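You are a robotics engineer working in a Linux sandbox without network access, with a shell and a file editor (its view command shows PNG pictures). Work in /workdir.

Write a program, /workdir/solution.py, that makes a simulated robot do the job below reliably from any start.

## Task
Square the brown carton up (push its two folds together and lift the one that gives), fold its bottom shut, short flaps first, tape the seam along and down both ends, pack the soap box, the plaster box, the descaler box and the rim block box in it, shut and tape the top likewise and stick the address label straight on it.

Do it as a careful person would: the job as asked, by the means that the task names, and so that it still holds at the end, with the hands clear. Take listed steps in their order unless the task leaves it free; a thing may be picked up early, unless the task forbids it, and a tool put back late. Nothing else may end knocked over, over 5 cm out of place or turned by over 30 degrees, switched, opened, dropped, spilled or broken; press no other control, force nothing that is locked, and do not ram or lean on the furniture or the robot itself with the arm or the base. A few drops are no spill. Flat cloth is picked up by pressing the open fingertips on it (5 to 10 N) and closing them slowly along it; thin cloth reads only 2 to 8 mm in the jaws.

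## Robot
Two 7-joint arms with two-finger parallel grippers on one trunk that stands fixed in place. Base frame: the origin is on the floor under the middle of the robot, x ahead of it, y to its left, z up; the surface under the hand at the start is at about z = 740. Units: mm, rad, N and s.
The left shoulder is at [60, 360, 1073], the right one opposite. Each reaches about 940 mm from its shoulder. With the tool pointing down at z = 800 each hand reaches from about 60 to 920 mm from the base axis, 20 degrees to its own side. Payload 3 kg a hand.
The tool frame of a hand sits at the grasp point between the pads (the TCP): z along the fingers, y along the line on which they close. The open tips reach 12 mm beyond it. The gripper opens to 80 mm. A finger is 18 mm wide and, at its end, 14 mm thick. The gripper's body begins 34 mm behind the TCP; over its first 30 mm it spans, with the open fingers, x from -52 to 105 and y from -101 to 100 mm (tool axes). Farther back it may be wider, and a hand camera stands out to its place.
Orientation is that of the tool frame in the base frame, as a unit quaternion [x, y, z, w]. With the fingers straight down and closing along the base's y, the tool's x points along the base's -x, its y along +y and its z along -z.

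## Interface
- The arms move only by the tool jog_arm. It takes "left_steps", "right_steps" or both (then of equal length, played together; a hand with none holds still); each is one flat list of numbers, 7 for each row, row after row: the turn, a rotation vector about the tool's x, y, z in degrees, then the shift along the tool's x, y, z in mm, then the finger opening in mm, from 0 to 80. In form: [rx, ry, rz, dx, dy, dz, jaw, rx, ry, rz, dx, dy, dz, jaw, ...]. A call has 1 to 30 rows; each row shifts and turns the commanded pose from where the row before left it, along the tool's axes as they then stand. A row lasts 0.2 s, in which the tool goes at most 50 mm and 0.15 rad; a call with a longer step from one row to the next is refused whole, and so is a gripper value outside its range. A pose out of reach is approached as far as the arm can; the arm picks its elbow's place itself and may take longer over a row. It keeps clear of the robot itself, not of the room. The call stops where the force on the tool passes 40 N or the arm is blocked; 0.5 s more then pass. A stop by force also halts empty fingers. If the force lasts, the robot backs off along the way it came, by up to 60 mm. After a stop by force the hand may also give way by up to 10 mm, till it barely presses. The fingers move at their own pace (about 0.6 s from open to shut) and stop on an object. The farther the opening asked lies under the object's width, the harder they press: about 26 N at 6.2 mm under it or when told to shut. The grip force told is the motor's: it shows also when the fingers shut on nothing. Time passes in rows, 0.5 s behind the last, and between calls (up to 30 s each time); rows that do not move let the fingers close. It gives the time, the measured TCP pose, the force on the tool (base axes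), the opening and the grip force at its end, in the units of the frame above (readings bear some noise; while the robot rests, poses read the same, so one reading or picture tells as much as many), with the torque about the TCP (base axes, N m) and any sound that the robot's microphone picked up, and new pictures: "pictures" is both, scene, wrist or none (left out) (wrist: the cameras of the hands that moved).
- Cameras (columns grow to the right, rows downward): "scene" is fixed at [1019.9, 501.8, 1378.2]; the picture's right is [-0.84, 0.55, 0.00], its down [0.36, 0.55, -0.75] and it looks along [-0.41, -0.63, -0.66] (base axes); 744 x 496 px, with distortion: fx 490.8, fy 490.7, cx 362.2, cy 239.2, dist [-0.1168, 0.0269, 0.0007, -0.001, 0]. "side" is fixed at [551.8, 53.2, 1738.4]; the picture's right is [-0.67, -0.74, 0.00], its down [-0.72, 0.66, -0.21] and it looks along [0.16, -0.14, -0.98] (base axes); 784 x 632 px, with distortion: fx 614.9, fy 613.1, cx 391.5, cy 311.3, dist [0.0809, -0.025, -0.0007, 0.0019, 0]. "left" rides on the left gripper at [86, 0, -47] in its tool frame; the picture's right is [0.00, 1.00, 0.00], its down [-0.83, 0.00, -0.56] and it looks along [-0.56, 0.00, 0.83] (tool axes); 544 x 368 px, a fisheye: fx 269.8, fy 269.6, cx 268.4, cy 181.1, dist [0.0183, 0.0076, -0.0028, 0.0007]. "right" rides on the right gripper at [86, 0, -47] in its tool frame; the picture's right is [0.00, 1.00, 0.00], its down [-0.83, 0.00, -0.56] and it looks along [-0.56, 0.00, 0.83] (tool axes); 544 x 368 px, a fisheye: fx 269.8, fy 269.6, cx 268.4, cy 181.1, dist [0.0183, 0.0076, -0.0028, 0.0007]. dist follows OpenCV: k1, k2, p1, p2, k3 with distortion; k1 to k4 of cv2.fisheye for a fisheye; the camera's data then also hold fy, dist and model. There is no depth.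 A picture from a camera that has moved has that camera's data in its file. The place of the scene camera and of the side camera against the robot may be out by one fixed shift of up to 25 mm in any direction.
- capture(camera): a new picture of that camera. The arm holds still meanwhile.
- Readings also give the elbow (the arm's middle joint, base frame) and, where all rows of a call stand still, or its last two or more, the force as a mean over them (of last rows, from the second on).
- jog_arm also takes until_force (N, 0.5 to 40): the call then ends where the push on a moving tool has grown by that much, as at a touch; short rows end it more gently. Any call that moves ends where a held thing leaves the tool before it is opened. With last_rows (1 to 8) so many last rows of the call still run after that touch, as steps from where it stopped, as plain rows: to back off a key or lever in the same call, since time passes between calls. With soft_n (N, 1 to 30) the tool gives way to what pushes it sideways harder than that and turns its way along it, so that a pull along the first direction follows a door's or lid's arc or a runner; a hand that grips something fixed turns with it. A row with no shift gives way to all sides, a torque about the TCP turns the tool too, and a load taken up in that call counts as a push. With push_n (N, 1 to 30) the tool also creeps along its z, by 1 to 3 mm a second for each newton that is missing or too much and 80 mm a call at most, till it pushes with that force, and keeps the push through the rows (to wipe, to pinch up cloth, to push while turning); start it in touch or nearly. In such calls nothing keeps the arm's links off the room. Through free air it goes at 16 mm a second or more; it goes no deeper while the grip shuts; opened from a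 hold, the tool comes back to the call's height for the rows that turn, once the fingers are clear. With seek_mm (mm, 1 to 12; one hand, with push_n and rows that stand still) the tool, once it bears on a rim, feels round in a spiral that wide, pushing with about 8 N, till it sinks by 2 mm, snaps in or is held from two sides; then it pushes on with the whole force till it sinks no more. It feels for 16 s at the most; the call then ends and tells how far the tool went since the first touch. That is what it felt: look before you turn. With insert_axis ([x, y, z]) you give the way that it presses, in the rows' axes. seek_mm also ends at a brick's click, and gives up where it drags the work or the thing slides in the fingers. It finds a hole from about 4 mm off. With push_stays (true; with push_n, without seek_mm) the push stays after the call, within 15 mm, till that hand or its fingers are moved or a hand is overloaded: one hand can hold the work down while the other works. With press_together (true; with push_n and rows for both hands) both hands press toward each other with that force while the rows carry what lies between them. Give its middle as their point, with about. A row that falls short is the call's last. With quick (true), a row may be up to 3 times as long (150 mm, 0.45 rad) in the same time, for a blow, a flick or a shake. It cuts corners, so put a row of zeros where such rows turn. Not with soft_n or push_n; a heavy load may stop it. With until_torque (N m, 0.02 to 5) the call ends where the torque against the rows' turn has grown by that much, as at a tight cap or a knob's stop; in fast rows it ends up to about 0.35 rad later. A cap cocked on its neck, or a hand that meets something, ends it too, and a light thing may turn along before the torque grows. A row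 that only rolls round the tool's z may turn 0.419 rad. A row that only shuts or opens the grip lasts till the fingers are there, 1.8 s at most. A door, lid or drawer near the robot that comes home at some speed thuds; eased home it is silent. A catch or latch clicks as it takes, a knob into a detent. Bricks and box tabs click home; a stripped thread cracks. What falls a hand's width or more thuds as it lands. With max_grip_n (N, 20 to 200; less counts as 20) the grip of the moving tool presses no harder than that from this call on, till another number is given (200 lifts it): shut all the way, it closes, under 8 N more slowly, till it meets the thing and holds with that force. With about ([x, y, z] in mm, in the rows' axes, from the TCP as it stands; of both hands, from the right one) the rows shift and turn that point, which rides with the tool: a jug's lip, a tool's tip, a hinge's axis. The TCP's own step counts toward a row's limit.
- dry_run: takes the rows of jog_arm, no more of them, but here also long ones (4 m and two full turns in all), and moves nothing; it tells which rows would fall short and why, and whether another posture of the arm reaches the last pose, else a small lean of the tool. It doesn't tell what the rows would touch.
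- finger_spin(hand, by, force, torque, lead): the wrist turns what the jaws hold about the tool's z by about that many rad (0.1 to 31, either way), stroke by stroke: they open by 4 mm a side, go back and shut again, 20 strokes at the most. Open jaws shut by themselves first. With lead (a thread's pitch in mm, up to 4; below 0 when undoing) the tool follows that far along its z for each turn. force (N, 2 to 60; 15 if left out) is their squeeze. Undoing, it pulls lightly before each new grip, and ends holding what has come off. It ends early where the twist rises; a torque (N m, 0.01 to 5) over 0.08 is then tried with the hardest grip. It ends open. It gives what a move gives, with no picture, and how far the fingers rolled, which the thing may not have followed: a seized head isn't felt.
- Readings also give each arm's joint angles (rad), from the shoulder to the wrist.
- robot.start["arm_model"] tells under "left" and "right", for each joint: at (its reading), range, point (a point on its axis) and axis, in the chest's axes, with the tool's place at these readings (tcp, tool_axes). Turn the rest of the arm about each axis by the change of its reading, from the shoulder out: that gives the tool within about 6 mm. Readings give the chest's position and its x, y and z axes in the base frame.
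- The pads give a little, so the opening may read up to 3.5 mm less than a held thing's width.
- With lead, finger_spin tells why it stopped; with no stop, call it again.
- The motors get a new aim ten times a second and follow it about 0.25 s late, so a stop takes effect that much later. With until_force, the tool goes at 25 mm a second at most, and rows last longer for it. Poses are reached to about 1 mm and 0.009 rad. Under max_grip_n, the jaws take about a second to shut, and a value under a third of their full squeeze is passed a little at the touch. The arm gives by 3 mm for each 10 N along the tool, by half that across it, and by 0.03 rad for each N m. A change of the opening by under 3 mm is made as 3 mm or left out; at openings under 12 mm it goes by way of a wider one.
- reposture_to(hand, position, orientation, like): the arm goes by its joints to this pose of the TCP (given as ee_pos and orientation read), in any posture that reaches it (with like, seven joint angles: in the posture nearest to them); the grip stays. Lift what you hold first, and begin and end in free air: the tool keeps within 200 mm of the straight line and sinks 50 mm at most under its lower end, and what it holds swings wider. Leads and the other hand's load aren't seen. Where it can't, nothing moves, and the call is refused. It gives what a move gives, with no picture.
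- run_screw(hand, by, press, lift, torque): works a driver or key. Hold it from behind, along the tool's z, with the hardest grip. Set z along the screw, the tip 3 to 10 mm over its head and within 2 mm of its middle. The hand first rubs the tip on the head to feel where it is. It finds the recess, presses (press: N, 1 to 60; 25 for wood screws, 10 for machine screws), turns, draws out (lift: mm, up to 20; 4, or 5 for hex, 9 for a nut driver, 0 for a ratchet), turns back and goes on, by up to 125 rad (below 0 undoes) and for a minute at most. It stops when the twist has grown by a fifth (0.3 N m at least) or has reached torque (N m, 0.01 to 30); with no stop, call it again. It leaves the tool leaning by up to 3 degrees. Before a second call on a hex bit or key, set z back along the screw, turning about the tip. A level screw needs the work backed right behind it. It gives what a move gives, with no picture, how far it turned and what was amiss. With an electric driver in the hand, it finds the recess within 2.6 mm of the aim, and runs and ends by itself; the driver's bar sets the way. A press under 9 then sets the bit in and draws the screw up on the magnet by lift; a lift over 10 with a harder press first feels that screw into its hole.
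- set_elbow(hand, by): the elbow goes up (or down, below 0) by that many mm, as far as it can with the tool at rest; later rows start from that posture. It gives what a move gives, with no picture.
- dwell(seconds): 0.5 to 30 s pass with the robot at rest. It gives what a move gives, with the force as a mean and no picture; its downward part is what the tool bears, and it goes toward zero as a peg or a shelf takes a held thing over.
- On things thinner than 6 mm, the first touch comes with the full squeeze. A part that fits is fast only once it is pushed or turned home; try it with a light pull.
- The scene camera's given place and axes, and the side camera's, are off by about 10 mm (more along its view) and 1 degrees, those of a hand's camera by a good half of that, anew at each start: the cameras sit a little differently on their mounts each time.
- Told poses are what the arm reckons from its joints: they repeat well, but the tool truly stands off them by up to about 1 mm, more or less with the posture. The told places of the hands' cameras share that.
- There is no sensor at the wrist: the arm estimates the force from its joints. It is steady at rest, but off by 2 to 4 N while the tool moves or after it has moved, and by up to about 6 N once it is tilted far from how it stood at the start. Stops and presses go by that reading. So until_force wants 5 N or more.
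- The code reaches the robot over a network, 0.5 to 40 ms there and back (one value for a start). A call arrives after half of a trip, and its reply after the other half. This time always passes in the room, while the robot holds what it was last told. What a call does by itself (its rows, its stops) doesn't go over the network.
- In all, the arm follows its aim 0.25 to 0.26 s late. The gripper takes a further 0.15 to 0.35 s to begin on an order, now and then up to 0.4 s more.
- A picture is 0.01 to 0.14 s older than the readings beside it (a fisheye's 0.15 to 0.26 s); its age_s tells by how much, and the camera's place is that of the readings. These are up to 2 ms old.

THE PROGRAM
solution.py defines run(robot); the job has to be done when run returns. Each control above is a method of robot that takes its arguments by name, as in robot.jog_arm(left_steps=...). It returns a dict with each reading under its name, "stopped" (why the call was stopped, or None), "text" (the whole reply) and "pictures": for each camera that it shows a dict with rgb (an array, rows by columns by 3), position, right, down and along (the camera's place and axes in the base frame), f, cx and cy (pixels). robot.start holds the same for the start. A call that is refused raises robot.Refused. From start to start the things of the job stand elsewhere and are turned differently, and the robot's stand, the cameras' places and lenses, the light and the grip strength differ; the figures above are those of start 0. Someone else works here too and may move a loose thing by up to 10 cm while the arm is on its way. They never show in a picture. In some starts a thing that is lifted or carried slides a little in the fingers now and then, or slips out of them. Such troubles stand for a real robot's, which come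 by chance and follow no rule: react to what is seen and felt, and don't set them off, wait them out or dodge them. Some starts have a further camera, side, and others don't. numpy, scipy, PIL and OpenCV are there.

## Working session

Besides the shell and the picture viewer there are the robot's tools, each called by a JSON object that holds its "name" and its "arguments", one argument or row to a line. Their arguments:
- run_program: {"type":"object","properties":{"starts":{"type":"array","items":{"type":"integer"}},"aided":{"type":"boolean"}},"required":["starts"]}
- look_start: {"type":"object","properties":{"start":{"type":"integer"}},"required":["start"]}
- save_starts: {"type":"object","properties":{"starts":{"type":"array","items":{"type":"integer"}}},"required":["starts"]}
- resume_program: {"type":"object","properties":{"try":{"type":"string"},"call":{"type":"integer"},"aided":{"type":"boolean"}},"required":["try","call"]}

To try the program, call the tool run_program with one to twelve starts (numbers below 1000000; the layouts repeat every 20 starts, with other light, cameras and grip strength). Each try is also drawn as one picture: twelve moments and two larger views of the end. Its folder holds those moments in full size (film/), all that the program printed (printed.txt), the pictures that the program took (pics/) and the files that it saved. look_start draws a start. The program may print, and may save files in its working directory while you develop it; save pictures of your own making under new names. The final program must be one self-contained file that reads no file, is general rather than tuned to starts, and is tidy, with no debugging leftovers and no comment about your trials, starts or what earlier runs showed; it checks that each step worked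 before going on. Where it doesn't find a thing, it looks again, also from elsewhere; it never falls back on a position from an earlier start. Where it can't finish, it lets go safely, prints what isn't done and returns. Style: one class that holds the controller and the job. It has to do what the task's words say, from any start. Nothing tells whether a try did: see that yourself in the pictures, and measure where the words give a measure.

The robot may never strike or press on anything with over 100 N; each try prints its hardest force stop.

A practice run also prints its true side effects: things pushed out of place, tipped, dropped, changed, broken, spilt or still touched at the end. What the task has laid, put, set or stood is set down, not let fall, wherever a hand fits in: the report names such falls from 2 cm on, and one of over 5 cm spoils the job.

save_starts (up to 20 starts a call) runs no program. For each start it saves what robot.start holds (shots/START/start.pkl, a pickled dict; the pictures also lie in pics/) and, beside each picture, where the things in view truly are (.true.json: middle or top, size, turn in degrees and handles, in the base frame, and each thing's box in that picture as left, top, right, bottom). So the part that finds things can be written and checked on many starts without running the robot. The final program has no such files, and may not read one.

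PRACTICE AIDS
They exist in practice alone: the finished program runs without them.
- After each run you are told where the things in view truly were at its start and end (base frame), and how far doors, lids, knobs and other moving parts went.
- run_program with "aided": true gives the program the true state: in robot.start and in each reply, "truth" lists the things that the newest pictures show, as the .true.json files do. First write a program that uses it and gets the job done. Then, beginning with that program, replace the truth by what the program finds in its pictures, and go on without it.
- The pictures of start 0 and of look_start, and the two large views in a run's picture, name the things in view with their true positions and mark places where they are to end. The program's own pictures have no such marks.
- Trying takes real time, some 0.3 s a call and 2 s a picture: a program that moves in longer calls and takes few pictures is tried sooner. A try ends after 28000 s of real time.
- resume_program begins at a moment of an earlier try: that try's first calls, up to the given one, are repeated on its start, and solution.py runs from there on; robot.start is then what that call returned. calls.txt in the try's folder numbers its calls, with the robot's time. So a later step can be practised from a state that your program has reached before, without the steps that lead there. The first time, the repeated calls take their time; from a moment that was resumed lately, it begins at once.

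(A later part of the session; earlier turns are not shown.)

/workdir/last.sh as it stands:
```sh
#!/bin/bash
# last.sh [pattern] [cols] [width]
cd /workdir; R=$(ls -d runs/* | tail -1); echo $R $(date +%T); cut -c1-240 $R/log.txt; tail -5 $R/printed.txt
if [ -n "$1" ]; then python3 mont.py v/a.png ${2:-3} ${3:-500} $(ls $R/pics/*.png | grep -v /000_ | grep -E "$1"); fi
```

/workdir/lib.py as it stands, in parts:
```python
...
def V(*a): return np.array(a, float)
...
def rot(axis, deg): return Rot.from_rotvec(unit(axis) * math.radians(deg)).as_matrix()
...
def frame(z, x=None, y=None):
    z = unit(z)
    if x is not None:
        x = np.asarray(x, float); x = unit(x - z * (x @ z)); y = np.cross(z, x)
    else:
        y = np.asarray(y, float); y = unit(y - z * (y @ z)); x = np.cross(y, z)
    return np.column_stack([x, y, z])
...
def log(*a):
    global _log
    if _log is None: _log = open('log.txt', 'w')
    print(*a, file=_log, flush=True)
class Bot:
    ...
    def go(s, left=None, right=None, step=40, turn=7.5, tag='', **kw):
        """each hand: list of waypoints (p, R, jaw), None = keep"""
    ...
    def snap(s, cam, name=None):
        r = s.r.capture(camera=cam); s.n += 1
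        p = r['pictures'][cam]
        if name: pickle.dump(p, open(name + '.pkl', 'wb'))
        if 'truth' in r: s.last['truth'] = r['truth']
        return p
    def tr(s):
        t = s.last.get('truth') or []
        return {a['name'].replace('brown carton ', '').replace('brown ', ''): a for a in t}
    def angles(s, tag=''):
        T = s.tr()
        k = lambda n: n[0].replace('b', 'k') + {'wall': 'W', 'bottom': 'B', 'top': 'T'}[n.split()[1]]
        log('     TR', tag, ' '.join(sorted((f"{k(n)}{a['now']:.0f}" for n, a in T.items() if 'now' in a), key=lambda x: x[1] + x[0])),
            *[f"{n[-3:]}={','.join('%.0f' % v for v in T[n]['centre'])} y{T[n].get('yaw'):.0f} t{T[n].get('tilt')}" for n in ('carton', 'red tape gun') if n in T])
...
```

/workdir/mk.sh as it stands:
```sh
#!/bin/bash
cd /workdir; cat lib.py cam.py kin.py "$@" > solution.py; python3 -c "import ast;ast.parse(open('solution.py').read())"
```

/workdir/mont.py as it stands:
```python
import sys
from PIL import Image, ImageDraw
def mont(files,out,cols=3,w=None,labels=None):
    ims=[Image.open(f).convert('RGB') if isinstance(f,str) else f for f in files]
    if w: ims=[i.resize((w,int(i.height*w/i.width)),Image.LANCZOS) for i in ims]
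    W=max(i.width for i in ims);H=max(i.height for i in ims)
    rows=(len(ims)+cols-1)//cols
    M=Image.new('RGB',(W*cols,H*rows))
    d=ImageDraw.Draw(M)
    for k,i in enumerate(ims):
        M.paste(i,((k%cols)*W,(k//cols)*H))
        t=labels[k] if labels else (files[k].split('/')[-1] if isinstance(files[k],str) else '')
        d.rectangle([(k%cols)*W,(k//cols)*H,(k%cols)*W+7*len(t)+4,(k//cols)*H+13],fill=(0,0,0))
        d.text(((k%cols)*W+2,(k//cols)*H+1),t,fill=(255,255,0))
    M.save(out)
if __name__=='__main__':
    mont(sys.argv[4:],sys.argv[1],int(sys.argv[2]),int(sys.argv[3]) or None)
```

```bash
cd /workdir
cat > e8.py <<'E'
def run(robot):
    b = Bot(robot); b.snap('scene')
    def fr():
        c=b.tr()['carton']; u=rot(Z,c['yaw'])@X
        return V(c['centre'][0],c['centre'][1],740),u,np.cross(Z,u)
    c,u,w=fr()
    RL=frame(-Z,x=-u); RR=rot(w,20)@frame(-Z,x=-u)
    pl=lambda d,z: c+u*(-121-d)+Z*z-RL@V(-9,0,12)
    pr=lambda d,z: c+u*(291+d)+Z*z-RR@V(9,0,12)
    b.go(left=[(pl(8,60),RL,60),(pl(8,3),RL,60)],right=[(pr(8,60),RR,60),(pr(8,5),RR,60)],step=40)
    b.go(left=(pl(-10,3),RL,60),right=(pr(-10,5),RR,60),step=4)
    def arc(th,d): 
        a=math.radians(th); return pr(-170+(170-d)*math.cos(a),(170-d)*math.sin(a)-1)
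    b.go(right=(arc(8,10),RR,60),step=5); b.angles()
    for th,d in ((15,6),(25,4),(40,3),(55,3)):
        b.go(left=(pl(-d,3),RL,60),right=(arc(th,d),RR,60),step=8,tag=f'th{th}'); b.angles()
    b.go(left=[(pl(10,3),RL,60),(pl(10,220),RL,60)],step=25,pictures='scene'); b.angles()
    top=lambda th,dz: c+u*(120+170*math.cos(math.radians(th))-150)+Z*(170*math.sin(math.radians(th))+5+12+dz)
    b.go(left=(top(55,60),RL,60)); b.go(left=(top(55,-10),RL,60),step=4,until_force=5); b.angles()
    dz=(b.cmd['left'][0]-top(55,0))[2]-1; log('dz',dz)
    for th in (62,70,80,90,100,110,120,130,138,130,120,110,100):
        b.go(left=(top(th,dz),RL,60),right=(arc(th,3),RR,60),step=8,tag=f'th{th}',pictures='scene' if th in(90,138) else None); b.angles()
    b.go(left=(top(100,60),RL,60),step=8); b.angles()
    for th in (90,80,70,60,50):
        b.go(right=(arc(th,-3),RR,60),step=8,tag=f'th{th}'); b.angles()
    b.go(right=(arc(50,-40),RR,60),step=10,pictures='scene'); b.angles()
E
./mk.sh e8.py
```

```text
(no output)
```

{"name": "resume_program", "arguments": {
  "try": "008_start8",
  "call": 5,
  "aided": true
}}

```text
start 8: the program ran to its end; ended at 55 s after 32 calls; force stops 1, the hardest at 45 N; side effects: none; picture: runs/010_start8/film.png
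truly, at the start (base frame, mm): brown carton middle [760.0, -165.0, 742.0], turned -90.0 degrees; soap box middle [770.0, 40.0, 755.0], turned -87.0 degrees; brown carton inside top [715.0, -165.0, 828.0], turned -90.0 degrees; plaster box middle [770.0, 165.0, 753.0], turned -94.0 degrees; descaler box middle [675.0, 40.0, 757.0], turned -92.0 degrees; rim block box middle [675.0, 165.0, 756.0], turned -85.0 degrees; address label middle [895.0, 70.0, 815.0], turned -90.0 degrees; brown carton back bottom flap middle [666.0, -335.0, 752.0], turned to 0.0 degrees (shut 90.0, open 0.0); brown carton right bottom flap middle [670.0, -370.0, 745.0], turned to -0.0 degrees (shut 90.0, open 0.0); brown carton back wall middle [760.0, -335.0, 752.0], turned to 178.0 degrees (shut 90.0, open 0.0); brown carton front bottom flap middle [666.0, -165.0, 742.0], turned to 0.0 degrees (shut 90.0, open 0.0); brown carton right wall middle [760.0, -370.0, 745.0], turned to 2.0 degrees (shut 90.0, open 0.0); brown carton left bottom flap middle [670.0, -130.0, 749.0], turned to 0.0 degrees (shut 90.0, open 0.0); brown carton left wall middle [760.0, -130.0, 749.0], turned to 2.0 degrees (shut 90.0, open 0.0); label feeder middle [921.0, 70.0, 777.0], turned -90.0 degrees; brown carton back top flap middle [854.0, -335.0, 752.0], turned to 0.0 degrees (shut 90.0, open 0.0)
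truly, at the end (base frame, mm): brown carton middle [687.0, -158.0, 742.0], turned -94.0 degrees; soap box middle [770.0, 40.0, 755.0], turned -87.0 degrees; brown carton inside top [643.0, -155.0, 829.0], turned -94.0 degrees; plaster box middle [770.0, 165.0, 753.0], turned -94.0 degrees; descaler box middle [675.0, 40.0, 757.0], turned -92.0 degrees; rim block box middle [675.0, 165.0, 756.0], turned -85.0 degrees; address label middle [895.0, 70.0, 815.0], turned -90.0 degrees; brown carton right wall middle [675.0, -353.0, 784.0], turned to 29.3 degrees (shut 90.0, open 0.0); brown carton back wall middle [678.0, -306.0, 829.0], turned to 150.7 degrees (shut 90.0, open 0.0); brown carton right top flap middle [765.0, -358.0, 784.0], turned to 0.0 degrees (shut 90.0, open 0.0); brown carton right bottom flap middle [586.0, -347.0, 784.0], turned to 0.0 degrees (shut 90.0, open 0.0); brown carton back top flap middle [772.0, -312.0, 829.0], turned to 0.1 degrees (shut 90.0, open 0.0); brown carton left wall middle [690.0, -111.0, 787.0], turned to 29.3 degrees (shut 90.0, open 0.0); brown carton back bottom flap middle [585.0, -300.0, 829.0], turned to 0.1 degrees (shut 90.0, open 0.0); brown carton left top flap middle [780.0, -117.0, 787.0], turned to 0.5 degrees (shut 90.0, open 0.0); brown carton left bottom flap middle [601.0, -106.0, 787.0], turned to 0.5 degrees (shut 90.0, open 0.0)
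truly, parts that move: brown carton back bottom flap turns from 90 (shut) to 0 (open) degrees: 0 at the start, 0 to 0.1 on the way, 0.1 at the end; brown carton right bottom flap turns from 90 (shut) to 0 (open) degrees: -0 at the start, -0 to -0 on the way, 0 at the end; brown carton back wall turns from 90 (shut) to 0 (open) degrees: 178 at the start, 82.5 to 178 on the way, 150.7 at the end; brown carton front bottom flap turns from 90 (shut) to 0 (open) degrees: 0 at the start, 0 to 0 on the way, -0 at the end; brown carton right wall turns from 90 (shut) to 0 (open) degrees: 2 at the start, 2 to 29.3 on the way, 29.3 at the end; brown carton left bottom flap turns from 90 (shut) to 0 (open) degrees: 0 at the start, 0 to 0.5 on the way, 0.5 at the end; brown carton left wall turns from 90 (shut) to 0 (open) degrees: 2 at the start, 2 to 97.5 on the way, 29.3 at the end; brown carton back top flap turns from 90 (shut) to 0 (open) degrees: 0 at the start, 0 to 0.1 on the way, 0.1 at the end
```

```bash
cd /workdir && ./last.sh scene 3 500 | sed -E 's/ [fklr][BT]-?[01]//g; s/gun=.*//' | cut -c1-170
```

```text
runs/010_start8 22:38:52
[2] 14s  | l 697,-50,755 F -1.0,1.6,-0.9 w60.1 | r 673,-499,755 F 0.9,0.4,4.1 w59.7
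[3] 16s  | l 698,-60,755 err 2,8,-0/1 F -3.8,18.8,1.5 w60.1 | r 673,-488,755 err -2,-8,2/1 F -0.9,-16.4,0.7 w59.7
[4] 17s  | r 673,-486,771 err -2,-8,1/1 F -0.8,-15.3,-0.2 w59.7
     TR  kW178 lW2 rW2 ton=691,-187,748 y-93 t3
[5] 18s th15 | l 698,-59,755 err 1,5,-0/0 F -1.5,12.6,-0.5 w60.1 | r 673,-484,790 err -1,-5,1/1 F 0.8,-11.6,0.9 w59.7
     TR  kW178 lW2 rW2 ton=691,-186,753 y-93 t6
[6] 19s th25 | l 698,-56,755 err 2,5,-0/1 F -1.6,12.3,0.4 w60.1 | r 674,-478,819 err -2,-7,1/1 F -0.8,-13.7,1.0 w59.7
     TR  kW178 lW2 rW2 ton=691,-182,762 y-93 t10
[7] 21s th40 | l 700,-50,755 err 3,10,-0/1 F -1.2,22.2,-1.5 w60.1 | r 676,-462,859 err -1,-14,5/1 F -0.8,-24.4,5.6 w59.7
     resync right
     TR  kW178 lW2 rW2 ton=693,-174,774 y-93 t16
[8] 22s th55 STOP:stopped in row 5 (right hand): the force on the tool passed  | l 702,-42,754 err 5,18,-0/1 F -2.1,4.3,-0.8 w60.1 | r 676,-451,873 err -2,-35,-11/1 F 0.1
     TR  kW178 lW2 rW2 ton=694,-166,778 y-93 t17
[9] 25s  | l 697,-48,971 F -1.1,4.2,-3.7 w60.1
     TR  kW147 lW33 ton=692,-163,904 y-93 t26 
[10] 26s  | l 692,-134,965 err 5,121,9/0 F 0.2,4.3,-1.9 w60.1
     resync left
[12] 28s  | l 689,-139,961 err 3,116,75/1 F -0.8,3.3,-1.2 w60.1
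     resync left
     TR  kW92 lW88 ton=686,-226,857 y-93 t49 
dz 63.644152470871404
[13] 29s th62 | l 688,-140,960 err 0,97,-11/1 F -0.2,2.4,-1.6 w60.1 | r 677,-446,875 err -2,-48,-20/1 F -0.1,-2.1,0.2 w59.7
     resync left
     resync right
     TR  kW89 lW91 ton=685,-227,855 y-93 t50 
[14] 30s th70 | l 688,-143,961 err -1,72,-19/1 F 1.9,2.5,-1.5 w60.1 | r 678,-440,878 err -2,-63,-27/1 F -1.1,-2.0,-0.6 w59.7
     resync left
     resync right
     TR  kW85 lW95 ton=685,-225,853 y-94 t53 
[15] 30s th80 | l 687,-144,962 err -3,43,-26/1 F 2.0,3.1,-0.8 w60.1 | r 678,-433,880 err -3,-84,-31/1 F -0.9,-2.4,0.2 w59.7
     resync left
     resync right
     TR  kW82 lW98 ton=684,-222,851 y-94 t54 
[16] 32s th90 | l 686,-144,965 err -6,13,-25/1 F -0.6,0.1,0.1 w60.1 | r 679,-410,887 err -4,-89,-27/1 F 0.1,-0.3,0.5 w59.7
     resync left
     resync right
     TR  kW151 lW29 ton=687,-158,742 y-94 t0 
[17] 36s th100 | l 692,-126,988 err -1,2,-1/0 F -2.2,2.3,-0.9 w60.1 | r 684,-292,912 F 0.6,-0.7,0.4 w59.7
     TR  kW151 lW29 ton=687,-158,742 y-94 t0
[18] 37s th110 | l 694,-98,980 F -0.6,0.7,-0.5 w60.1 | r 685,-263,905 F 0.1,-0.9,0.3 w59.7
     TR  kW151 lW29 ton=687,-158,742 y-94 t0
[19] 38s th120 | l 696,-72,968 F -1.5,0.6,-0.7 w60.1 | r 686,-238,893 F 0.0,0.0,0.2 w59.7
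     TR  kW151 lW29 ton=687,-158,742 y-94 t0
[20] 40s th130 | l 697,-47,950 F -1.4,-0.2,-0.1 w60.1 | r 688,-214,876 F 0.4,-0.9,0.6 w59.7
     TR  kW151 lW29 ton=687,-158,742 y-94 t0
[21] 41s th138 | l 698,-30,935 F -0.7,-0.4,-0.1 w60.1 | r 689,-197,860 F -0.4,0.0,0.3 w59.7
     TR  kW151 lW29 rW29 ton=687,-158,742 y-94 t0
[22] 42s th130 | l 697,-47,951 F -1.7,2.3,-2.3 w60.1 | r 688,-213,876 F 0.1,0.8,0.6 w59.7
     TR  kW151 lW29 rW29 ton=687,-158,742 y-94 t0
[23] 43s th120 | l 696,-71,967 F -1.7,2.3,-0.8 w60.1 | r 686,-238,893 F 0.2,0.6,0.1 w59.7
     TR  kW151 lW29 rW29 ton=687,-158,742 y-94 t0
[24] 44s th110 | l 694,-98,980 F 0.3,1.2,-0.9 w60.1 | r 685,-263,905 F -0.5,0.5,1.1 w59.7
     TR  kW151 lW29 rW29 ton=687,-158,742 y-94 t0
[25] 46s th100 | l 691,-126,988 err -2,1,-1/0 F -0.1,1.8,-0.2 w60.1 | r 684,-292,912 F -0.7,0.5,-0.4 w59.7
     TR  kW151 lW29 rW29 ton=687,-158,742 y-94 t0
[26] 47s  | l 691,-126,984 err -2,1,-1/0 F 0.6,1.9,1.7 w60.1
     TR  kW151 lW29 rW29 ton=687,-158,742 y-94 t0
[27] 48s th90 | r 682,-320,921 F -0.7,1.0,0.7 w59.7
     TR  kW151 lW29 rW29 ton=687,-158,742 y-94 t0
[28] 50s th80 | r 681,-351,918 F -0.4,1.6,0.8 w59.7
     TR  kW151 lW29 rW29 ton=687,-158,742 y-94 t0
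[29] 51s th70 | r 679,-380,910 F 0.6,2.0,0.3 w59.7
     TR  kW151 lW29 rW29 ton=687,-158,742 y-94 t0
[30] 52s th60 | r 678,-407,898 F -0.9,0.5,1.7 w59.7
     TR  kW151 lW29 rW29 ton=687,-158,742 y-94 t0
[31] 54s th50 | r 677,-432,881 F 0.0,1.1,0.8 w59.7
     TR  kW151 lW29 rW29 ton=687,-158,742 y-94 t0
[32] 55s  | r 675,-456,909 F -0.2,0.7,0.1 w59.7
     TR  kW151 lW29 ton=687,-158,742 y-94 t0 
```

```bash
cd /workdir
cat > e8.py <<'E'
def run(robot):
    b = Bot(robot); b.snap('scene')
    def fr():
        c=b.tr()['carton']; u=rot(Z,c['yaw'])@X
        return V(c['centre'][0],c['centre'][1],740),u,np.cross(Z,u)
    def ang():
        T=b.tr(); c=T['carton']; log(f"      th={180-T['back wall']['now']:.1f} tilt {c['tilt']} at {c['centre']} yaw {c['yaw']}")
    c,u,w=fr()
    RL=rot(w,-7)@frame(-Z,x=-u); RR=rot(w,16)@frame(-Z,y=-u)
    pl=lambda d,z: c+u*(-121-d)+Z*z-RL@V(-9,0,12)
    pr=lambda d,z: c+u*(291+d)+Z*z-RR@V(0,-18,12)
    b.go(left=[(pl(8,60),RL,60),(pl(8,2.6),RL,60)],right=[(pr(8,60),RR,36),(pr(8,10),RR,36)],step=40)
    b.go(left=(pl(-6,2.6),RL,60),right=(pr(-6,10),RR,36),step=4); ang()
    def arc(th,d,dz=0):
        a=math.radians(th); return pr(-170+(170-d)*math.cos(a),(170-d)*math.sin(a)+4+dz)
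    b.go(right=(arc(8,6),RR,36),step=5); ang()
    for th,d in ((15,4),(25,3),(40,2),(52,2)):
        b.go(left=(pl(-d,3),RL,60),right=(arc(th,d),RR,36),step=8,tag=f'th{th}'); ang()
        if b.tr()['carton']['tilt']>4: return
    hook=lambda th,dz: pr(-170+170*math.cos(math.radians(th)),170*math.sin(math.radians(th))+4+dz)
    b.go(right=(hook(52,-7),RR,36),step=3,tag='hook'); ang()
    b.go(left=[(pl(30,45),RL,60),(pl(200,250),RL,60)],step=25,pictures='scene'); ang()
    th=52
    for top in (120,135,150):
        for th in list(range(th+10,top,10))+[top]:
            b.go(right=(hook(th,-7.5),RR,36),step=8,tag=f'th{th}',pictures='scene' if th==top else None); ang()
        for th in range(top-15,top-76,-15):
            b.go(right=(hook(th,-3)+u*3,RR,36),step=8,tag=f'back{th}'); ang()
        th-=10
    b.go(right=(hook(th,60)+u*20,RR,36),step=10,pictures='scene'); ang()
    robot.dwell(seconds=10); b.snap('scene'); ang()
E
./mk.sh e8.py
```

```text
(no output)
```

{"name": "resume_program", "arguments": {
  "try": "008_start8",
  "call": 5,
  "aided": true
}}

```text
start 8: the program ran to its end; ended at 17 s after 5 calls; force stops 0; side effects: supplies is still touched; supplies back is still touched; supplies left is still touched; picture: runs/011_start8/film.png
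truly, at the start (base frame, mm): brown carton middle [760.0, -165.0, 742.0], turned -90.0 degrees; soap box middle [770.0, 40.0, 755.0], turned -87.0 degrees; brown carton inside top [715.0, -165.0, 828.0], turned -90.0 degrees; plaster box middle [770.0, 165.0, 753.0], turned -94.0 degrees; descaler box middle [675.0, 40.0, 757.0], turned -92.0 degrees; rim block box middle [675.0, 165.0, 756.0], turned -85.0 degrees; address label middle [895.0, 70.0, 815.0], turned -90.0 degrees; brown carton back bottom flap middle [666.0, -335.0, 752.0], turned to 0.0 degrees (shut 90.0, open 0.0); brown carton right bottom flap middle [670.0, -370.0, 745.0], turned to -0.0 degrees (shut 90.0, open 0.0); brown carton back wall middle [760.0, -335.0, 752.0], turned to 178.0 degrees (shut 90.0, open 0.0); brown carton front bottom flap middle [666.0, -165.0, 742.0], turned to 0.0 degrees (shut 90.0, open 0.0); brown carton right wall middle [760.0, -370.0, 745.0], turned to 2.0 degrees (shut 90.0, open 0.0); brown carton left bottom flap middle [670.0, -130.0, 749.0], turned to 0.0 degrees (shut 90.0, open 0.0); brown carton left wall middle [760.0, -130.0, 749.0], turned to 2.0 degrees (shut 90.0, open 0.0); label feeder middle [921.0, 70.0, 777.0], turned -90.0 degrees; brown carton back top flap middle [854.0, -335.0, 752.0], turned to 0.0 degrees (shut 90.0, open 0.0)
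truly, at the end (base frame, mm): brown carton middle [690.0, -186.0, 752.0], turned -93.0 degrees; soap box middle [770.0, 40.0, 755.0], turned -87.0 degrees; brown carton inside top [645.0, -176.0, 838.0], turned -93.0 degrees; plaster box middle [770.0, 165.0, 753.0], turned -94.0 degrees; descaler box middle [675.0, 40.0, 757.0], turned -92.0 degrees; rim block box middle [675.0, 165.0, 756.0], turned -85.0 degrees; address label middle [895.0, 70.0, 815.0], turned -90.0 degrees; brown carton left wall middle [692.0, -150.0, 757.0], turned to 3.0 degrees (shut 90.0, open 0.0); brown carton back wall middle [681.0, -354.0, 779.0], turned to 177.0 degrees (shut 90.0, open 0.0); brown carton right bottom flap middle [589.0, -385.0, 774.0], turned to -0.0 degrees (shut 90.0, open 0.0); brown carton right top flap middle [769.0, -394.0, 774.0], turned to -0.0 degrees (shut 90.0, open 0.0); brown carton left top flap middle [781.0, -155.0, 757.0], turned to 0.0 degrees (shut 90.0, open 0.0); brown carton left bottom flap middle [602.0, -145.0, 757.0], turned to 0.0 degrees (shut 90.0, open 0.0); brown carton back bottom flap middle [587.0, -349.0, 779.0], turned to 0.0 degrees (shut 90.0, open 0.0); brown carton back top flap middle [775.0, -359.0, 779.0], turned to 0.0 degrees (shut 90.0, open 0.0); brown carton front top flap middle [783.0, -191.0, 752.0], turned to 0.0 degrees (shut 90.0, open 0.0)
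truly, parts that move: brown carton back bottom flap turns from 90 (shut) to 0 (open) degrees: 0 at the start, 0 to 0 on the way, 0 at the end; brown carton right bottom flap turns from 90 (shut) to 0 (open) degrees: -0 at the start, -0 to -0 on the way, -0 at the end; brown carton back wall turns from 90 (shut) to 0 (open) degrees: 178 at the start, 177 to 178 on the way, 177 at the end; brown carton front bottom flap turns from 90 (shut) to 0 (open) degrees: 0 at the start, 0 to 0 on the way, 0 at the end; brown carton right wall turns from 90 (shut) to 0 (open) degrees: 2 at the start, 2 to 3 on the way, 3 at the end; brown carton left bottom flap turns from 90 (shut) to 0 (open) degrees: 0 at the start, 0 to 0 on the way, 0 at the end; brown carton left wall turns from 90 (shut) to 0 (open) degrees: 2 at the start, 2 to 3 on the way, 3 at the end; brown carton back top flap turns from 90 (shut) to 0 (open) degrees: 0 at the start, 0 to 0 on the way, 0 at the end
```

```bash
cd /workdir && ./last.sh scene 3 500 | tr '\n' '~' | sed 's/~      th/ th/g' | tr '~' '\n' | cut -c1-190
```

```text
runs/011_start8 22:40:55
[2] 13s  | l 697,-48,754 F -0.9,0.3,1.0 w60.1 | r 675,-471,768 F -0.2,0.7,0.9 w35.6
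[3] 14s  | l 697,-59,754 err 1,3,0/0 F -0.5,9.6,1.0 w60.1 | r 675,-462,768 err -1,-4,1/1 F -0.4,-7.3,0.7 w37.0 th=2.0 tilt 0 at [690.0, -187.0, 742.0] yaw -93.0
[4] 16s  | r 674,-460,783 err -1,-4,0/1 F -0.4,-8.6,-0.2 w37.3 th=2.4 tilt 2 at [690.0, -187.0, 746.0] yaw -93.0
[5] 17s th15 | l 697,-58,754 err 0,2,-0/0 F -1.0,7.9,0.6 w60.1 | r 675,-458,804 err -1,-4,1/1 F 0.3,-7.0,-0.5 w37.0 th=3.0 tilt 5 at [690.0, -186.0, 752.0] yaw -93.0
```

```bash
cd /workdir && python3 - <<'E'
s=open('e8.py').read()
a=s.index("    b.go(left=[(pl(8,60)"); e=s.index("    hook=")
s=s[:a]+'''    def arc(th,d,dz=0):
        a=math.radians(th); return pr(-170+(170-d)*math.cos(a),(170-d)*math.sin(a)+4+dz)
    b.go(left=(pl(8,60),RL,60),right=(pr(8,60),RR,36))
    for zl,zr,d in ((2.6,8,11),(2.6,12,11),(5,10,11),(5,12,11),(2.6,10,15),(2.6,10,11)):
        c,u,w=fr()
        b.go(left=(pl(6,zl),RL,60),right=(pr(6,zr),RR,36),step=20)
        b.go(left=(pl(-d,zl),RL,60),right=(pr(-d,zr),RR,36),step=5,tag=f'{zl} {zr} {d}'); ang()
        b.go(right=(arc(9,d,zr-10),RR,36),step=5); ang()
        if (zl,zr,d)!=(2.6,10,11):
            b.go(left=[(pl(-3,zl),RL,60),(pl(-3,zl),RL,60),(pl(6,zl),RL,60)],right=[(arc(9,3,zr-10),RR,36),(pr(-3,zr),RR,36),(pr(6,zr),RR,36)],step=8); ang()
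    for th,d in ((15,4),(25,3),(40,2),(52,2)):
        b.go(left=(pl(-d,3),RL,60),right=(arc(th,d),RR,36),step=8,tag=f'th{th}'); ang()
        if b.tr()['carton']['tilt']>4: return
'''+s[e:]
open('e8.py','w').write(s)
E
./mk.sh e8.py
```

```text
(no output)
```

{"name": "resume_program", "arguments": {
  "try": "008_start8",
  "call": 5,
  "aided": true
}}

```text
start 8: the program ran to its end; ended at 128 s after 76 calls; force stops 0; side effects: none; picture: runs/012_start8/film.png
truly, at the start (base frame, mm): brown carton middle [760.0, -165.0, 742.0], turned -90.0 degrees; soap box middle [770.0, 40.0, 755.0], turned -87.0 degrees; brown carton inside top [715.0, -165.0, 828.0], turned -90.0 degrees; plaster box middle [770.0, 165.0, 753.0], turned -94.0 degrees; descaler box middle [675.0, 40.0, 757.0], turned -92.0 degrees; rim block box middle [675.0, 165.0, 756.0], turned -85.0 degrees; address label middle [895.0, 70.0, 815.0], turned -90.0 degrees; brown carton back bottom flap middle [666.0, -335.0, 752.0], turned to 0.0 degrees (shut 90.0, open 0.0); brown carton right bottom flap middle [670.0, -370.0, 745.0], turned to -0.0 degrees (shut 90.0, open 0.0); brown carton back wall middle [760.0, -335.0, 752.0], turned to 178.0 degrees (shut 90.0, open 0.0); brown carton front bottom flap middle [666.0, -165.0, 742.0], turned to 0.0 degrees (shut 90.0, open 0.0); brown carton right wall middle [760.0, -370.0, 745.0], turned to 2.0 degrees (shut 90.0, open 0.0); brown carton left bottom flap middle [670.0, -130.0, 749.0], turned to 0.0 degrees (shut 90.0, open 0.0); brown carton left wall middle [760.0, -130.0, 749.0], turned to 2.0 degrees (shut 90.0, open 0.0); label feeder middle [921.0, 70.0, 777.0], turned -90.0 degrees; brown carton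 back top flap middle [854.0, -335.0, 752.0], turned to 0.0 degrees (shut 90.0, open 0.0)
truly, at the end (base frame, mm): brown carton middle [694.0, -147.0, 742.0], turned -92.0 degrees; soap box middle [770.0, 40.0, 755.0], turned -87.0 degrees; brown carton inside top [650.0, -146.0, 828.0], turned -92.0 degrees; plaster box middle [770.0, 165.0, 753.0], turned -94.0 degrees; descaler box middle [675.0, 40.0, 757.0], turned -92.0 degrees; rim block box middle [675.0, 165.0, 756.0], turned -85.0 degrees; address label middle [895.0, 70.0, 815.0], turned -90.0 degrees; brown carton back wall middle [688.0, -315.0, 768.0], turned to 172.3 degrees (shut 90.0, open 0.0); brown carton back bottom flap middle [595.0, -312.0, 768.0], turned to 0.1 degrees (shut 90.0, open 0.0); brown carton right bottom flap middle [597.0, -348.0, 753.0], turned to 0.1 degrees (shut 90.0, open 0.0); brown carton back top flap middle [782.0, -319.0, 768.0], turned to 0.1 degrees (shut 90.0, open 0.0); brown carton right top flap middle [777.0, -355.0, 753.0], turned to 0.2 degrees (shut 90.0, open 0.0); red tape gun middle [784.0, -586.0, 769.0], turned 10.0 degrees; label feeder middle [921.0, 70.0, 777.0], turned -90.0 degrees; brown carton front bottom flap middle [601.0, -144.0, 742.0], turned to 1.0 degrees (shut 90.0, open 0.0); brown carton left wall middle [696.0, -111.0, 757.0], turned to 7.7 degrees (shut 90.0, open 0.0)
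truly, parts that move: brown carton back bottom flap turns from 90 (shut) to 0 (open) degrees: 0 at the start, 0 to 0.1 on the way, 0.1 at the end; brown carton right bottom flap turns from 90 (shut) to 0 (open) degrees: -0 at the start, -0 to 0.1 on the way, 0.1 at the end; brown carton back wall turns from 90 (shut) to 0 (open) degrees: 178 at the start, 128.6 to 178 on the way, 172.3 at the end; brown carton front bottom flap turns from 90 (shut) to 0 (open) degrees: 0 at the start, 0 to 1 on the way, 1 at the end; brown carton right wall turns from 90 (shut) to 0 (open) degrees: 2 at the start, 2 to 51.4 on the way, 7.7 at the end; brown carton left bottom flap turns from 90 (shut) to 0 (open) degrees: 0 at the start, -0.4 to 0 on the way, -0.4 at the end; brown carton left wall turns from 90 (shut) to 0 (open) degrees: 2 at the start, 2 to 51.4 on the way, 7.7 at the end; brown carton back top flap turns from 90 (shut) to 0 (open) degrees: 0 at the start, 0 to 0.1 on the way, 0.1 at the end
```

```bash
cd /workdir && ./last.sh scene 3 500 | tr '\n' '~' | sed 's/~      th/ th/g' | tr '~' '\n' | grep th= | sed -E 's/err [^ ]* //g; s/\.0//g; s/ w[0-9.]+//g' | cut -c1-170
```

```text
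[4] 15s 2.6 8 11 | l 699,-59,754 F -1.5,18,1.8 | r 675,-461,766 F -1.1,-16.8,0.2 th=2.1 tilt 0 at [690, -188, 742] yaw -93
[5] 16s  | r 675,-459,785 F -1.7,-15.5,3 th=8.5 tilt 0 at [690, -188, 742] yaw -93
[6] 18s  | l 697,-50,754 F -2,-2.2,-0.5 | r 674,-469,765 F 0.9,1.4,1.2 th=2 tilt 0 at [690, -187, 742] yaw -93
[8] 20s 2.6 12 11 | l 697,-66,754 F 0.3,6.6,0.3 | r 676,-452,770 F 0.7,-1.6,2.6 th=2 tilt 1 at [689, -194, 745] yaw -93
[9] 21s  | r 676,-449,788 F 0.1,0.7,-0.3 th=2 tilt 1 at [689, -196, 743] yaw -93
[10] 23s  | l 697,-50,754 F -1.6,0.8,0.8 | r 674,-468,768 F 0,1.7,0.8 th=2 tilt 1 at [689, -196, 743] yaw -93
[12] 25s 5 10 11 | l 698,-68,756 F -0.9,18.3,-0.5 | r 674,-470,768 F -0.4,-15.4,0.1 th=2.2 tilt 0 at [691, -196, 742] yaw -93
[13] 26s  | r 674,-467,787 F 0.9,-15.4,0.5 th=8.8 tilt 0 at [691, -196, 742] yaw -93
[14] 28s  | l 696,-58,756 F -1.9,0.6,-1.6 | r 673,-478,766 F 0.6,0.1,0.1 th=2 tilt 0 at [689, -195, 742] yaw -93
[16] 30s 5 12 11 | l 698,-67,755 F -0.8,17,0.6 | r 674,-468,770 F -0.9,-15.4,-0.6 th=2.4 tilt 0 at [691, -195, 742] yaw -93
[17] 32s  | r 674,-466,789 F -0.6,-14.8,1.2 th=8.9 tilt 0 at [691, -195, 742] yaw -93
[18] 33s  | l 696,-57,756 F -1.1,-1.2,-2 | r 673,-476,768 F 1.7,0.8,0.3 th=2 tilt 0 at [690, -194, 742] yaw -93
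[20] 36s 2.6 10 15 | l 700,-67,754 F -2.2,26.9,3.7 | r 675,-467,768 F -1.7,-22.4,1.1 th=2.5 tilt 0 at [691, -195, 742] yaw -93
[21] 38s  | r 676,-465,787 F -1.2,-23.2,1.4 th=9 tilt 0 at [691, -195, 742] yaw -93
[22] 40s  | l 697,-57,754 F -1.8,-0.7,2 | r 674,-475,766 F -0.2,0,0.2 th=2 tilt 0 at [690, -193, 742] yaw -93
[24] 42s 2.6 10 11 | l 699,-64,754 F -1.2,18,4.7 | r 675,-466,767 F -1,-15.1,0.5 th=2.1 tilt 0 at [690, -193, 742] yaw -93
[25] 44s  | r 675,-464,786 F -1.1,-16.6,1.2 th=8.8 tilt 0 at [690, -193, 742] yaw -93
[26] 45s th15 | l 697,-63,754 F -0.3,6.7,1.4 | r 675,-462,803 F -1,-5.5,0.5 th=12.4 tilt 1 at [688, -192, 744] yaw -93
[27] 46s th25 | l 697,-61,754 F -0.7,7.3,2.3 | r 675,-454,831 F -2.1,-8.9,0.1 th=15.7 tilt 3 at [688, -190, 749] yaw -93
[28] 48s th40 | l 697,-61,754 F -1.3,6,1.9 | r 677,-429,869 F -0.2,-4.2,0.4 th=37.9 tilt 1 at [689, -191, 743] yaw -93
[29] 49s th52 | l 697,-61,754 F -0.5,3.6,3 | r 679,-403,893 F 1.7,-3.1,0 th=51.4 tilt 0 at [689, -192, 742] yaw -93
[30] 50s hook | r 678,-406,890 F -0.5,-5.3,4.4 th=50 tilt 0 at [689, -192, 742] yaw -93
[31] 54s  | l 707,139,1000 F -2.4,1.9,-2.3 th=7.7 tilt 0 at [694, -147, 742] yaw -92
[32] 55s th62 | r 680,-378,903 F 0.1,-1.1,0.2 th=7.7 tilt 0 at [694, -147, 742] yaw -92
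[33] 56s th72 | r 682,-350,915 F -0.5,0.4,-0.3 th=7.7 tilt 0 at [694, -147, 742] yaw -92
[34] 58s th82 | r 683,-322,921 F 0.3,0.1,1 th=7.7 tilt 0 at [694, -147, 742] yaw -92
[35] 59s th92 | r 685,-292,922 F 0.2,-0.6,1.4 th=7.7 tilt 0 at [694, -147, 742] yaw -92
[36] 60s th102 | r 687,-263,918 F -0.7,-0.3,1.3 th=7.7 tilt 0 at [694, -147, 742] yaw -92
[37] 62s th112 | r 689,-235,909 F 0.6,-0.9,1.1 th=7.7 tilt 0 at [694, -147, 742] yaw -92
[38] 63s th120 | r 690,-212,900 F 0.2,-0.1,-0.1 th=7.7 tilt 0 at [694, -147, 742] yaw -92
[39] 65s back105 | r 687,-257,922 F 0.7,-0.7,-0.4 th=7.7 tilt 0 at [694, -147, 742] yaw -92
[40] 66s back90 | r 684,-301,926 F 0.6,0.7,0.7 th=7.7 tilt 0 at [694, -147, 742] yaw -92
[41] 68s back75 | r 682,-345,921 F 0.2,-0.3,1.7 th=7.7 tilt 0 at [694, -147, 742] yaw -92
[42] 70s back60 | r 679,-385,904 F 0.4,0.3,1.6 th=7.7 tilt 0 at [694, -147, 742] yaw -92
[43] 72s back45 | r 677,-421,878 F -0.4,0.8,0.5 th=7.7 tilt 0 at [694, -147, 742] yaw -92
[44] 72s th45 | r 678,-418,873 F 0.4,-0.4,1.7 th=7.7 tilt 0 at [694, -147, 742] yaw -92
[45] 74s th55 | r 679,-395,892 F 0.1,-0.9,0.3 th=7.7 tilt 0 at [694, -147, 742] yaw -92
[46] 75s th65 | r 681,-369,907 F 0.2,0.9,1.2 th=7.7 tilt 0 at [694, -147, 742] yaw -92
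[47] 76s th75 | r 682,-342,916 F -0.2,-1,0.4 th=7.7 tilt 0 at [694, -147, 742] yaw -92
[48] 78s th85 | r 684,-312,922 F -0.5,-0.6,-0.5 th=7.7 tilt 0 at [694, -147, 742] yaw -92
[49] 79s th95 | r 685,-283,922 F 0.3,0.2,1.3 th=7.7 tilt 0 at [694, -147, 742] yaw -92
[50] 80s th105 | r 687,-254,917 F 0,-0.5,1.5 th=7.7 tilt 0 at [694, -147, 742] yaw -92
[51] 82s th115 | r 689,-226,906 F 1.1,0.1,1.2 th=7.7 tilt 0 at [694, -147, 742] yaw -92
[52] 83s th125 | r 690,-200,891 F 1.3,-0.7,1 th=7.7 tilt 0 at [694, -147, 742] yaw -92
[53] 84s th135 | r 691,-177,872 F 0.9,0,0.4 th=7.7 tilt 0 at [694, -147, 742] yaw -92
[54] 86s back120 | r 690,-216,904 F 0,0.3,0.7 th=7.7 tilt 0 at [694, -147, 742] yaw -92
[55] 88s back105 | r 687,-257,922 F 0.1,0.5,-0.3 th=7.7 tilt 0 at [694, -147, 742] yaw -92
[56] 90s back90 | r 684,-300,927 F 1.1,0.2,0.3 th=7.7 tilt 0 at [694, -147, 742] yaw -92
[57] 92s back75 | r 682,-344,921 F 0.2,-0.6,1.6 th=7.7 tilt 0 at [694, -147, 742] yaw -92
[58] 93s back60 | r 680,-386,905 F 0.5,1.2,0.9 th=7.7 tilt 0 at [694, -147, 742] yaw -92
[59] 94s th60 | r 680,-382,900 F 0,0.2,1.1 th=7.7 tilt 0 at [694, -147, 742] yaw -92
[60] 95s th70 | r 681,-355,913 F 0,-1,-1 th=7.7 tilt 0 at [694, -147, 742] yaw -92
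[61] 97s th80 | r 684,-327,920 F 0,-0.2,0.9 th=7.7 tilt 0 at [694, -147, 742] yaw -92
[62] 98s th90 | r 685,-297,923 F 0.3,-0.8,0.2 th=7.7 tilt 0 at [694, -147, 742] yaw -92
[63] 99s th100 | r 687,-268,920 F 0.8,-0.3,0.2 th=7.7 tilt 0 at [694, -147, 742] yaw -92
[64] 101s th110 | r 688,-239,912 F 0.2,-1,0.5 th=7.7 tilt 0 at [694, -147, 742] yaw -92
[65] 102s th120 | r 690,-212,900 F 1,0,0.8 th=7.7 tilt 0 at [694, -147, 742] yaw -92
[66] 103s th130 | r 691,-188,883 F 0.6,-0.9,0.8 th=7.7 tilt 0 at [694, -147, 742] yaw -92
[67] 105s th140 | r 692,-167,862 F 1,0.3,0.4 th=7.7 tilt 0 at [694, -147, 742] yaw -92
[68] 106s th150 | r 693,-150,837 F 0.3,0,0.5 th=7.7 tilt 0 at [694, -147, 742] yaw -92
[69] 108s back135 | r 692,-180,877 F -0.8,0.5,0.2 th=7.7 tilt 0 at [694, -147, 742] yaw -92
[70] 110s back120 | r 689,-216,903 F 0.7,0.2,1 th=7.7 tilt 0 at [694, -147, 742] yaw -92
[71] 112s back105 | r 688,-256,921 F -0.4,1.4,0 th=7.7 tilt 0 at [694, -147, 742] yaw -92
[72] 113s back90 | r 685,-300,926 F 0.7,0.5,1 th=7.7 tilt 0 at [694, -147, 742] yaw -92
[73] 115s back75 | r 682,-344,920 F 0.6,0.6,-0.1 th=7.7 tilt 0 at [694, -147, 742] yaw -92
[74] 117s  | r 679,-389,974 F -1.1,-0.1,0.3 th=7.7 tilt 0 at [694, -147, 742] yaw -92 th=7.7 tilt 0 at [694, -147, 742] yaw -92
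```

```bash
cd /workdir
cat > e8.py <<'E'
def run(robot):
    b = Bot(robot); b.snap('scene')
    def fr():
        c=b.tr()['carton']; u=rot(Z,c['yaw'])@X
        return V(c['centre'][0],c['centre'][1],740),u,np.cross(Z,u)
    def ang():
        T=b.tr(); c=T['carton']; log(f"      th={180-T['back wall']['now']:.1f} tilt {c['tilt']} at {c['centre']} yaw {c['yaw']}"); return 180-T['back wall']['now']
    c,u,w=fr(); sn=lambda a:math.sin(math.radians(a)); cs=lambda a:math.cos(math.radians(a))
    def L(d,z,t=7):
        R=rot(w,-t)@frame(-Z,x=-u); return (c+u*(-121-d)+Z*z-R@V(-9,0,12),R,60)
    RR=rot(w,16)@frame(-Z,y=-u)
    pr=lambda d,z: (c+u*(291+d)+Z*z-RR@V(0,-18,12),RR,36)
    arc=lambda th,d,dz=0: pr(-170+(170-d)*cs(th),(170-d)*sn(th)+3.5+dz)
    def wall(th,h,t,d):
        s=(h-3.5-3.5*cs(th))/sn(th); return L(-1-s*cs(th)+3.5*sn(th)-d,h,t)
    b.go(left=[L(8,60),L(8,3.5)],right=[pr(8,60),pr(8,9)],step=40)
    b.go(left=L(-11,3.5),right=pr(-11,9),step=5)
    b.go(left=[L(-11,3.5),L(-9,3.5),L(-3,3.5),L(-2,3.5)],right=[arc(9,11),arc(22,9),arc(36,3),arc(50,2)],step=8); ang()
    for th,h,t in ((55,12,13),(62,25,20),(70,40,28),(80,61,38),(92,83,50)):
        b.go(left=wall(th,h,t,2),right=arc(th,1,-(th-50)/12),step=8,tag=f'th{th}'); a=ang()
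    if a<80: return
    b.go(right=arc(92,0,-7),step=3,tag='hook',pictures='both'); ang()
    b.go(left=[wall(92,100,50,-40),L(200,250,20)],step=25,pictures='scene'); a=ang()
    if a<80: return
    th=92
    for top in (120,135,150):
        b.go(right=[arc(t,0,-7.5) for t in list(range(th+10,top,10))+[top]],step=8,tag=f'th{top}',pictures='scene'); ang()
        for th in range(top-15,top-76,-20):
            b.go(right=(arc(th,0,-3)[0]+u*3,RR,36),step=8,tag=f'back{th}'); a=ang()
            if th<=90: break
        if a<th-15: break
    b.go(right=(arc(th,0,60)[0]+u*20,RR,36),step=10,pictures='scene'); ang()
    robot.dwell(seconds=10); b.snap('scene'); ang()
E
./mk.sh e8.py
cat > l2.sh <<'E'
#!/bin/bash
/workdir/last.sh "$@" | tr '\n' '~' | sed 's/~      th/ th/g' | tr '~' '\n' | sed -E 's/\.0//g; s/ w[0-9.]+//g' | cut -c1-190
E
chmod +x l2.sh
```

```text
(no output)
```

{"name": "resume_program", "arguments": {
  "try": "008_start8",
  "call": 5,
  "aided": true
}}

```text
start 8: the program ran to its end; ended at 57 s after 21 calls; force stops 2, the hardest at 45 N; side effects: none; picture: runs/013_start8/film.png
truly, at the start (base frame, mm): brown carton middle [760.0, -165.0, 742.0], turned -90.0 degrees; soap box middle [770.0, 40.0, 755.0], turned -87.0 degrees; brown carton inside top [715.0, -165.0, 828.0], turned -90.0 degrees; plaster box middle [770.0, 165.0, 753.0], turned -94.0 degrees; descaler box middle [675.0, 40.0, 757.0], turned -92.0 degrees; rim block box middle [675.0, 165.0, 756.0], turned -85.0 degrees; address label middle [895.0, 70.0, 815.0], turned -90.0 degrees; brown carton back bottom flap middle [666.0, -335.0, 752.0], turned to 0.0 degrees (shut 90.0, open 0.0); brown carton right bottom flap middle [670.0, -370.0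, 745.0], turned to -0.0 degrees (shut 90.0, open 0.0); brown carton back wall middle [760.0, -335.0, 752.0], turned to 178.0 degrees (shut 90.0, open 0.0); brown carton front bottom flap middle [666.0, -165.0, 742.0], turned to 0.0 degrees (shut 90.0, open 0.0); brown carton right wall middle [760.0, -370.0, 745.0], turned to 2.0 degrees (shut 90.0, open 0.0); brown carton left bottom flap middle [670.0, -130.0, 749.0], turned to 0.0 degrees (shut 90.0, open 0.0); brown carton left wall middle [760.0, -130.0, 749.0], turned to 2.0 degrees (shut 90.0, open 0.0); label feeder middle [921.0, 70.0, 777.0], turned -90.0 degrees; brown carton back top flap middle [854.0, -335.0, 752.0], turned to 0.0 degrees (shut 90.0, open 0.0)
truly, at the end (base frame, mm): brown carton middle [696.0, -127.0, 742.0], turned -94.0 degrees; soap box middle [770.0, 40.0, 755.0], turned -87.0 degrees; brown carton inside top [651.0, -124.0, 828.0], turned -94.0 degrees; plaster box middle [770.0, 165.0, 753.0], turned -94.0 degrees; descaler box middle [675.0, 40.0, 757.0], turned -92.0 degrees; rim block box middle [675.0, 165.0, 756.0], turned -85.0 degrees; address label middle [895.0, 70.0, 815.0], turned -90.0 degrees; brown carton back wall middle [688.0, -238.0, 874.0], turned to 131.1 degrees (shut 90.0, open 0.0); brown carton back bottom flap middle [595.0, -232.0, 874.0], turned to 0.1 degrees (shut 90.0, open 0.0); brown carton back top flap middle [782.0, -244.0, 874.0], turned to 0.1 degrees (shut 90.0, open 0.0); brown carton right wall middle [684.0, -304.0, 807.0], turned to 48.9 degrees (shut 90.0, open 0.0); brown carton right bottom flap middle [594.0, -298.0, 806.0], turned to -0.0 degrees (shut 90.0, open 0.0); brown carton right top flap middle [774.0, -309.0, 806.0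], turned to -0.0 degrees (shut 90.0, open 0.0); brown carton left wall middle [700.0, -61.0, 809.0], turned to 48.9 degrees (shut 90.0, open 0.0); brown carton left bottom flap middle [610.0, -55.0, 809.0], turned to 0.0 degrees (shut 90.0, open 0.0); brown carton left top flap middle [790.0, -67.0, 809.0], turned to 0.0 degrees (shut 90.0, open 0.0)
truly, parts that move: brown carton back bottom flap turns from 90 (shut) to 0 (open) degrees: 0 at the start, 0 to 0.1 on the way, 0.1 at the end; brown carton right bottom flap turns from 90 (shut) to 0 (open) degrees: -0 at the start, -0 to -0 on the way, -0 at the end; brown carton back wall turns from 90 (shut) to 0 (open) degrees: 178 at the start, 59.8 to 178 on the way, 131.1 at the end; brown carton front bottom flap turns from 90 (shut) to 0 (open) degrees: 0 at the start, 0 to 0.6 on the way, 0.6 at the end; brown carton right wall turns from 90 (shut) to 0 (open) degrees: 2 at the start, 2 to 120.2 on the way, 48.9 at the end; brown carton left bottom flap turns from 90 (shut) to 0 (open) degrees: 0 at the start, 0 to 0 on the way, 0 at the end; brown carton left wall turns from 90 (shut) to 0 (open) degrees: 2 at the start, 2 to 120.2 on the way, 48.9 at the end; brown carton back top flap turns from 90 (shut) to 0 (open) degrees: 0 at the start, 0 to 0.1 on the way, 0.1 at the end
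```

```bash
cd /workdir && ./l2.sh scene 3 500
```

```text
runs/013_start8 22:46:28
[2] 13s  | l 697,-48,754 F -1.2,1.5,-0.1 | r 674,-471,766 F -0.6,-0.4,-0.4
[3] 14s  | l 699,-59,754 err 3,8,-1/0 F -0.5,17.3,1.9 | r 675,-461,768 err -1,-8,2/1 F -1.2,-15.6,1.3
[4] 19s  | l 698,-57,754 F -0.8,3.3,-0.6 | r 679,-403,889 F -0.4,-3.1,0.4 th=49.6 tilt 0 at [689, -187, 742] yaw -93
[5] 20s th55 | l 697,-59,761 F -0.1,6,-4.3 | r 679,-393,899 err -0,-2,1/0 F -0.5,-3.5,1.6 th=57.1 tilt 2 at [688, -190, 746] yaw -93
[6] 21s th62 | l 698,-62,773 err 1,2,0/0 F -1.4,9,-6.2 | r 680,-375,911 err -0,-2,3/1 F -1.1,-5.9,5 th=68.4 tilt 5 at [689, -193, 753] yaw -93
[7] 22s th70 | l 697,-64,787 F -1,6.4,-4.5 | r 682,-354,921 err 1,-2,4/1 F -2.3,-4,7.1 th=80.4 tilt 9 at [689, -195, 761] yaw -92
[8] 23s th80 | l 696,-61,804 F 0.8,3.3,-5.8 | r 684,-326,929 err 2,-3,5/0 F -0.9,-4.3,9.9 th=93.4 tilt 14 at [689, -192, 770] yaw -92
[9] 25s th92 | l 697,-46,823 F -1.1,8.8,-6.1 | r 686,-289,931 err 2,-1,5/0 F -0.7,-3.8,10.7 th=95.3 tilt 5 at [693, -184, 753] yaw -93
[10] 26s hook | r 686,-290,930 err 2,-2,8/1 F -1.9,-4.5,14 th=89.7 tilt 0 at [693, -183, 742] yaw -93
[11] 28s  | l 707,147,998 F -0.6,1.3,-3 th=90.2 tilt 0 at [693, -183, 742] yaw -93
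[12] 31s th120 | r 690,-209,901 F 0.5,-0.6,3.6 th=120.2 tilt 0 at [693, -181, 742] yaw -93
[13] 33s back105 | r 687,-253,922 F -0.4,0.4,0.5 th=98.7 tilt 0 at [694, -168, 742] yaw -93
[14] 35s back85 | r 684,-312,927 F 0.7,-0.1,-0.1 th=76.8 tilt 0 at [694, -167, 742] yaw -93
[15] 39s th135 STOP:stopped in row 15 (right hand): the force on the tool passed | r 692,-220,930 err 1,-46,57/1 F -0.1,-0.1,5.2 th=95.8 tilt 0 at [698, -132, 742] yaw -93
[16] 40s back120 STOP:stopped in row 4 (right hand): the force on the tool passed  | r 694,-210,929 err 5,2,25/1 F 1.9,-0.4,7 th=98.9 tilt 0 at [698, -131, 742] yaw -93
[17] 42s back100 | r 687,-269,926 err 2,-2,2/1 F 1.6,-2.4,9.5 th=77.8 tilt 0 at [697, -128, 742] yaw -94
[18] 44s back80 | r 682,-326,921 err -1,-0,-3/0 F -0.4,0.7,1.6 th=48.9 tilt 0 at [696, -127, 742] yaw -94
[19] 46s  | r 682,-345,984 err -0,-1,-3/0 F -0.1,0.3,-0.5 th=48.9 tilt 0 at [696, -127, 742] yaw -94 th=48.9 tilt 0 at [696, -127, 742] yaw -94
```

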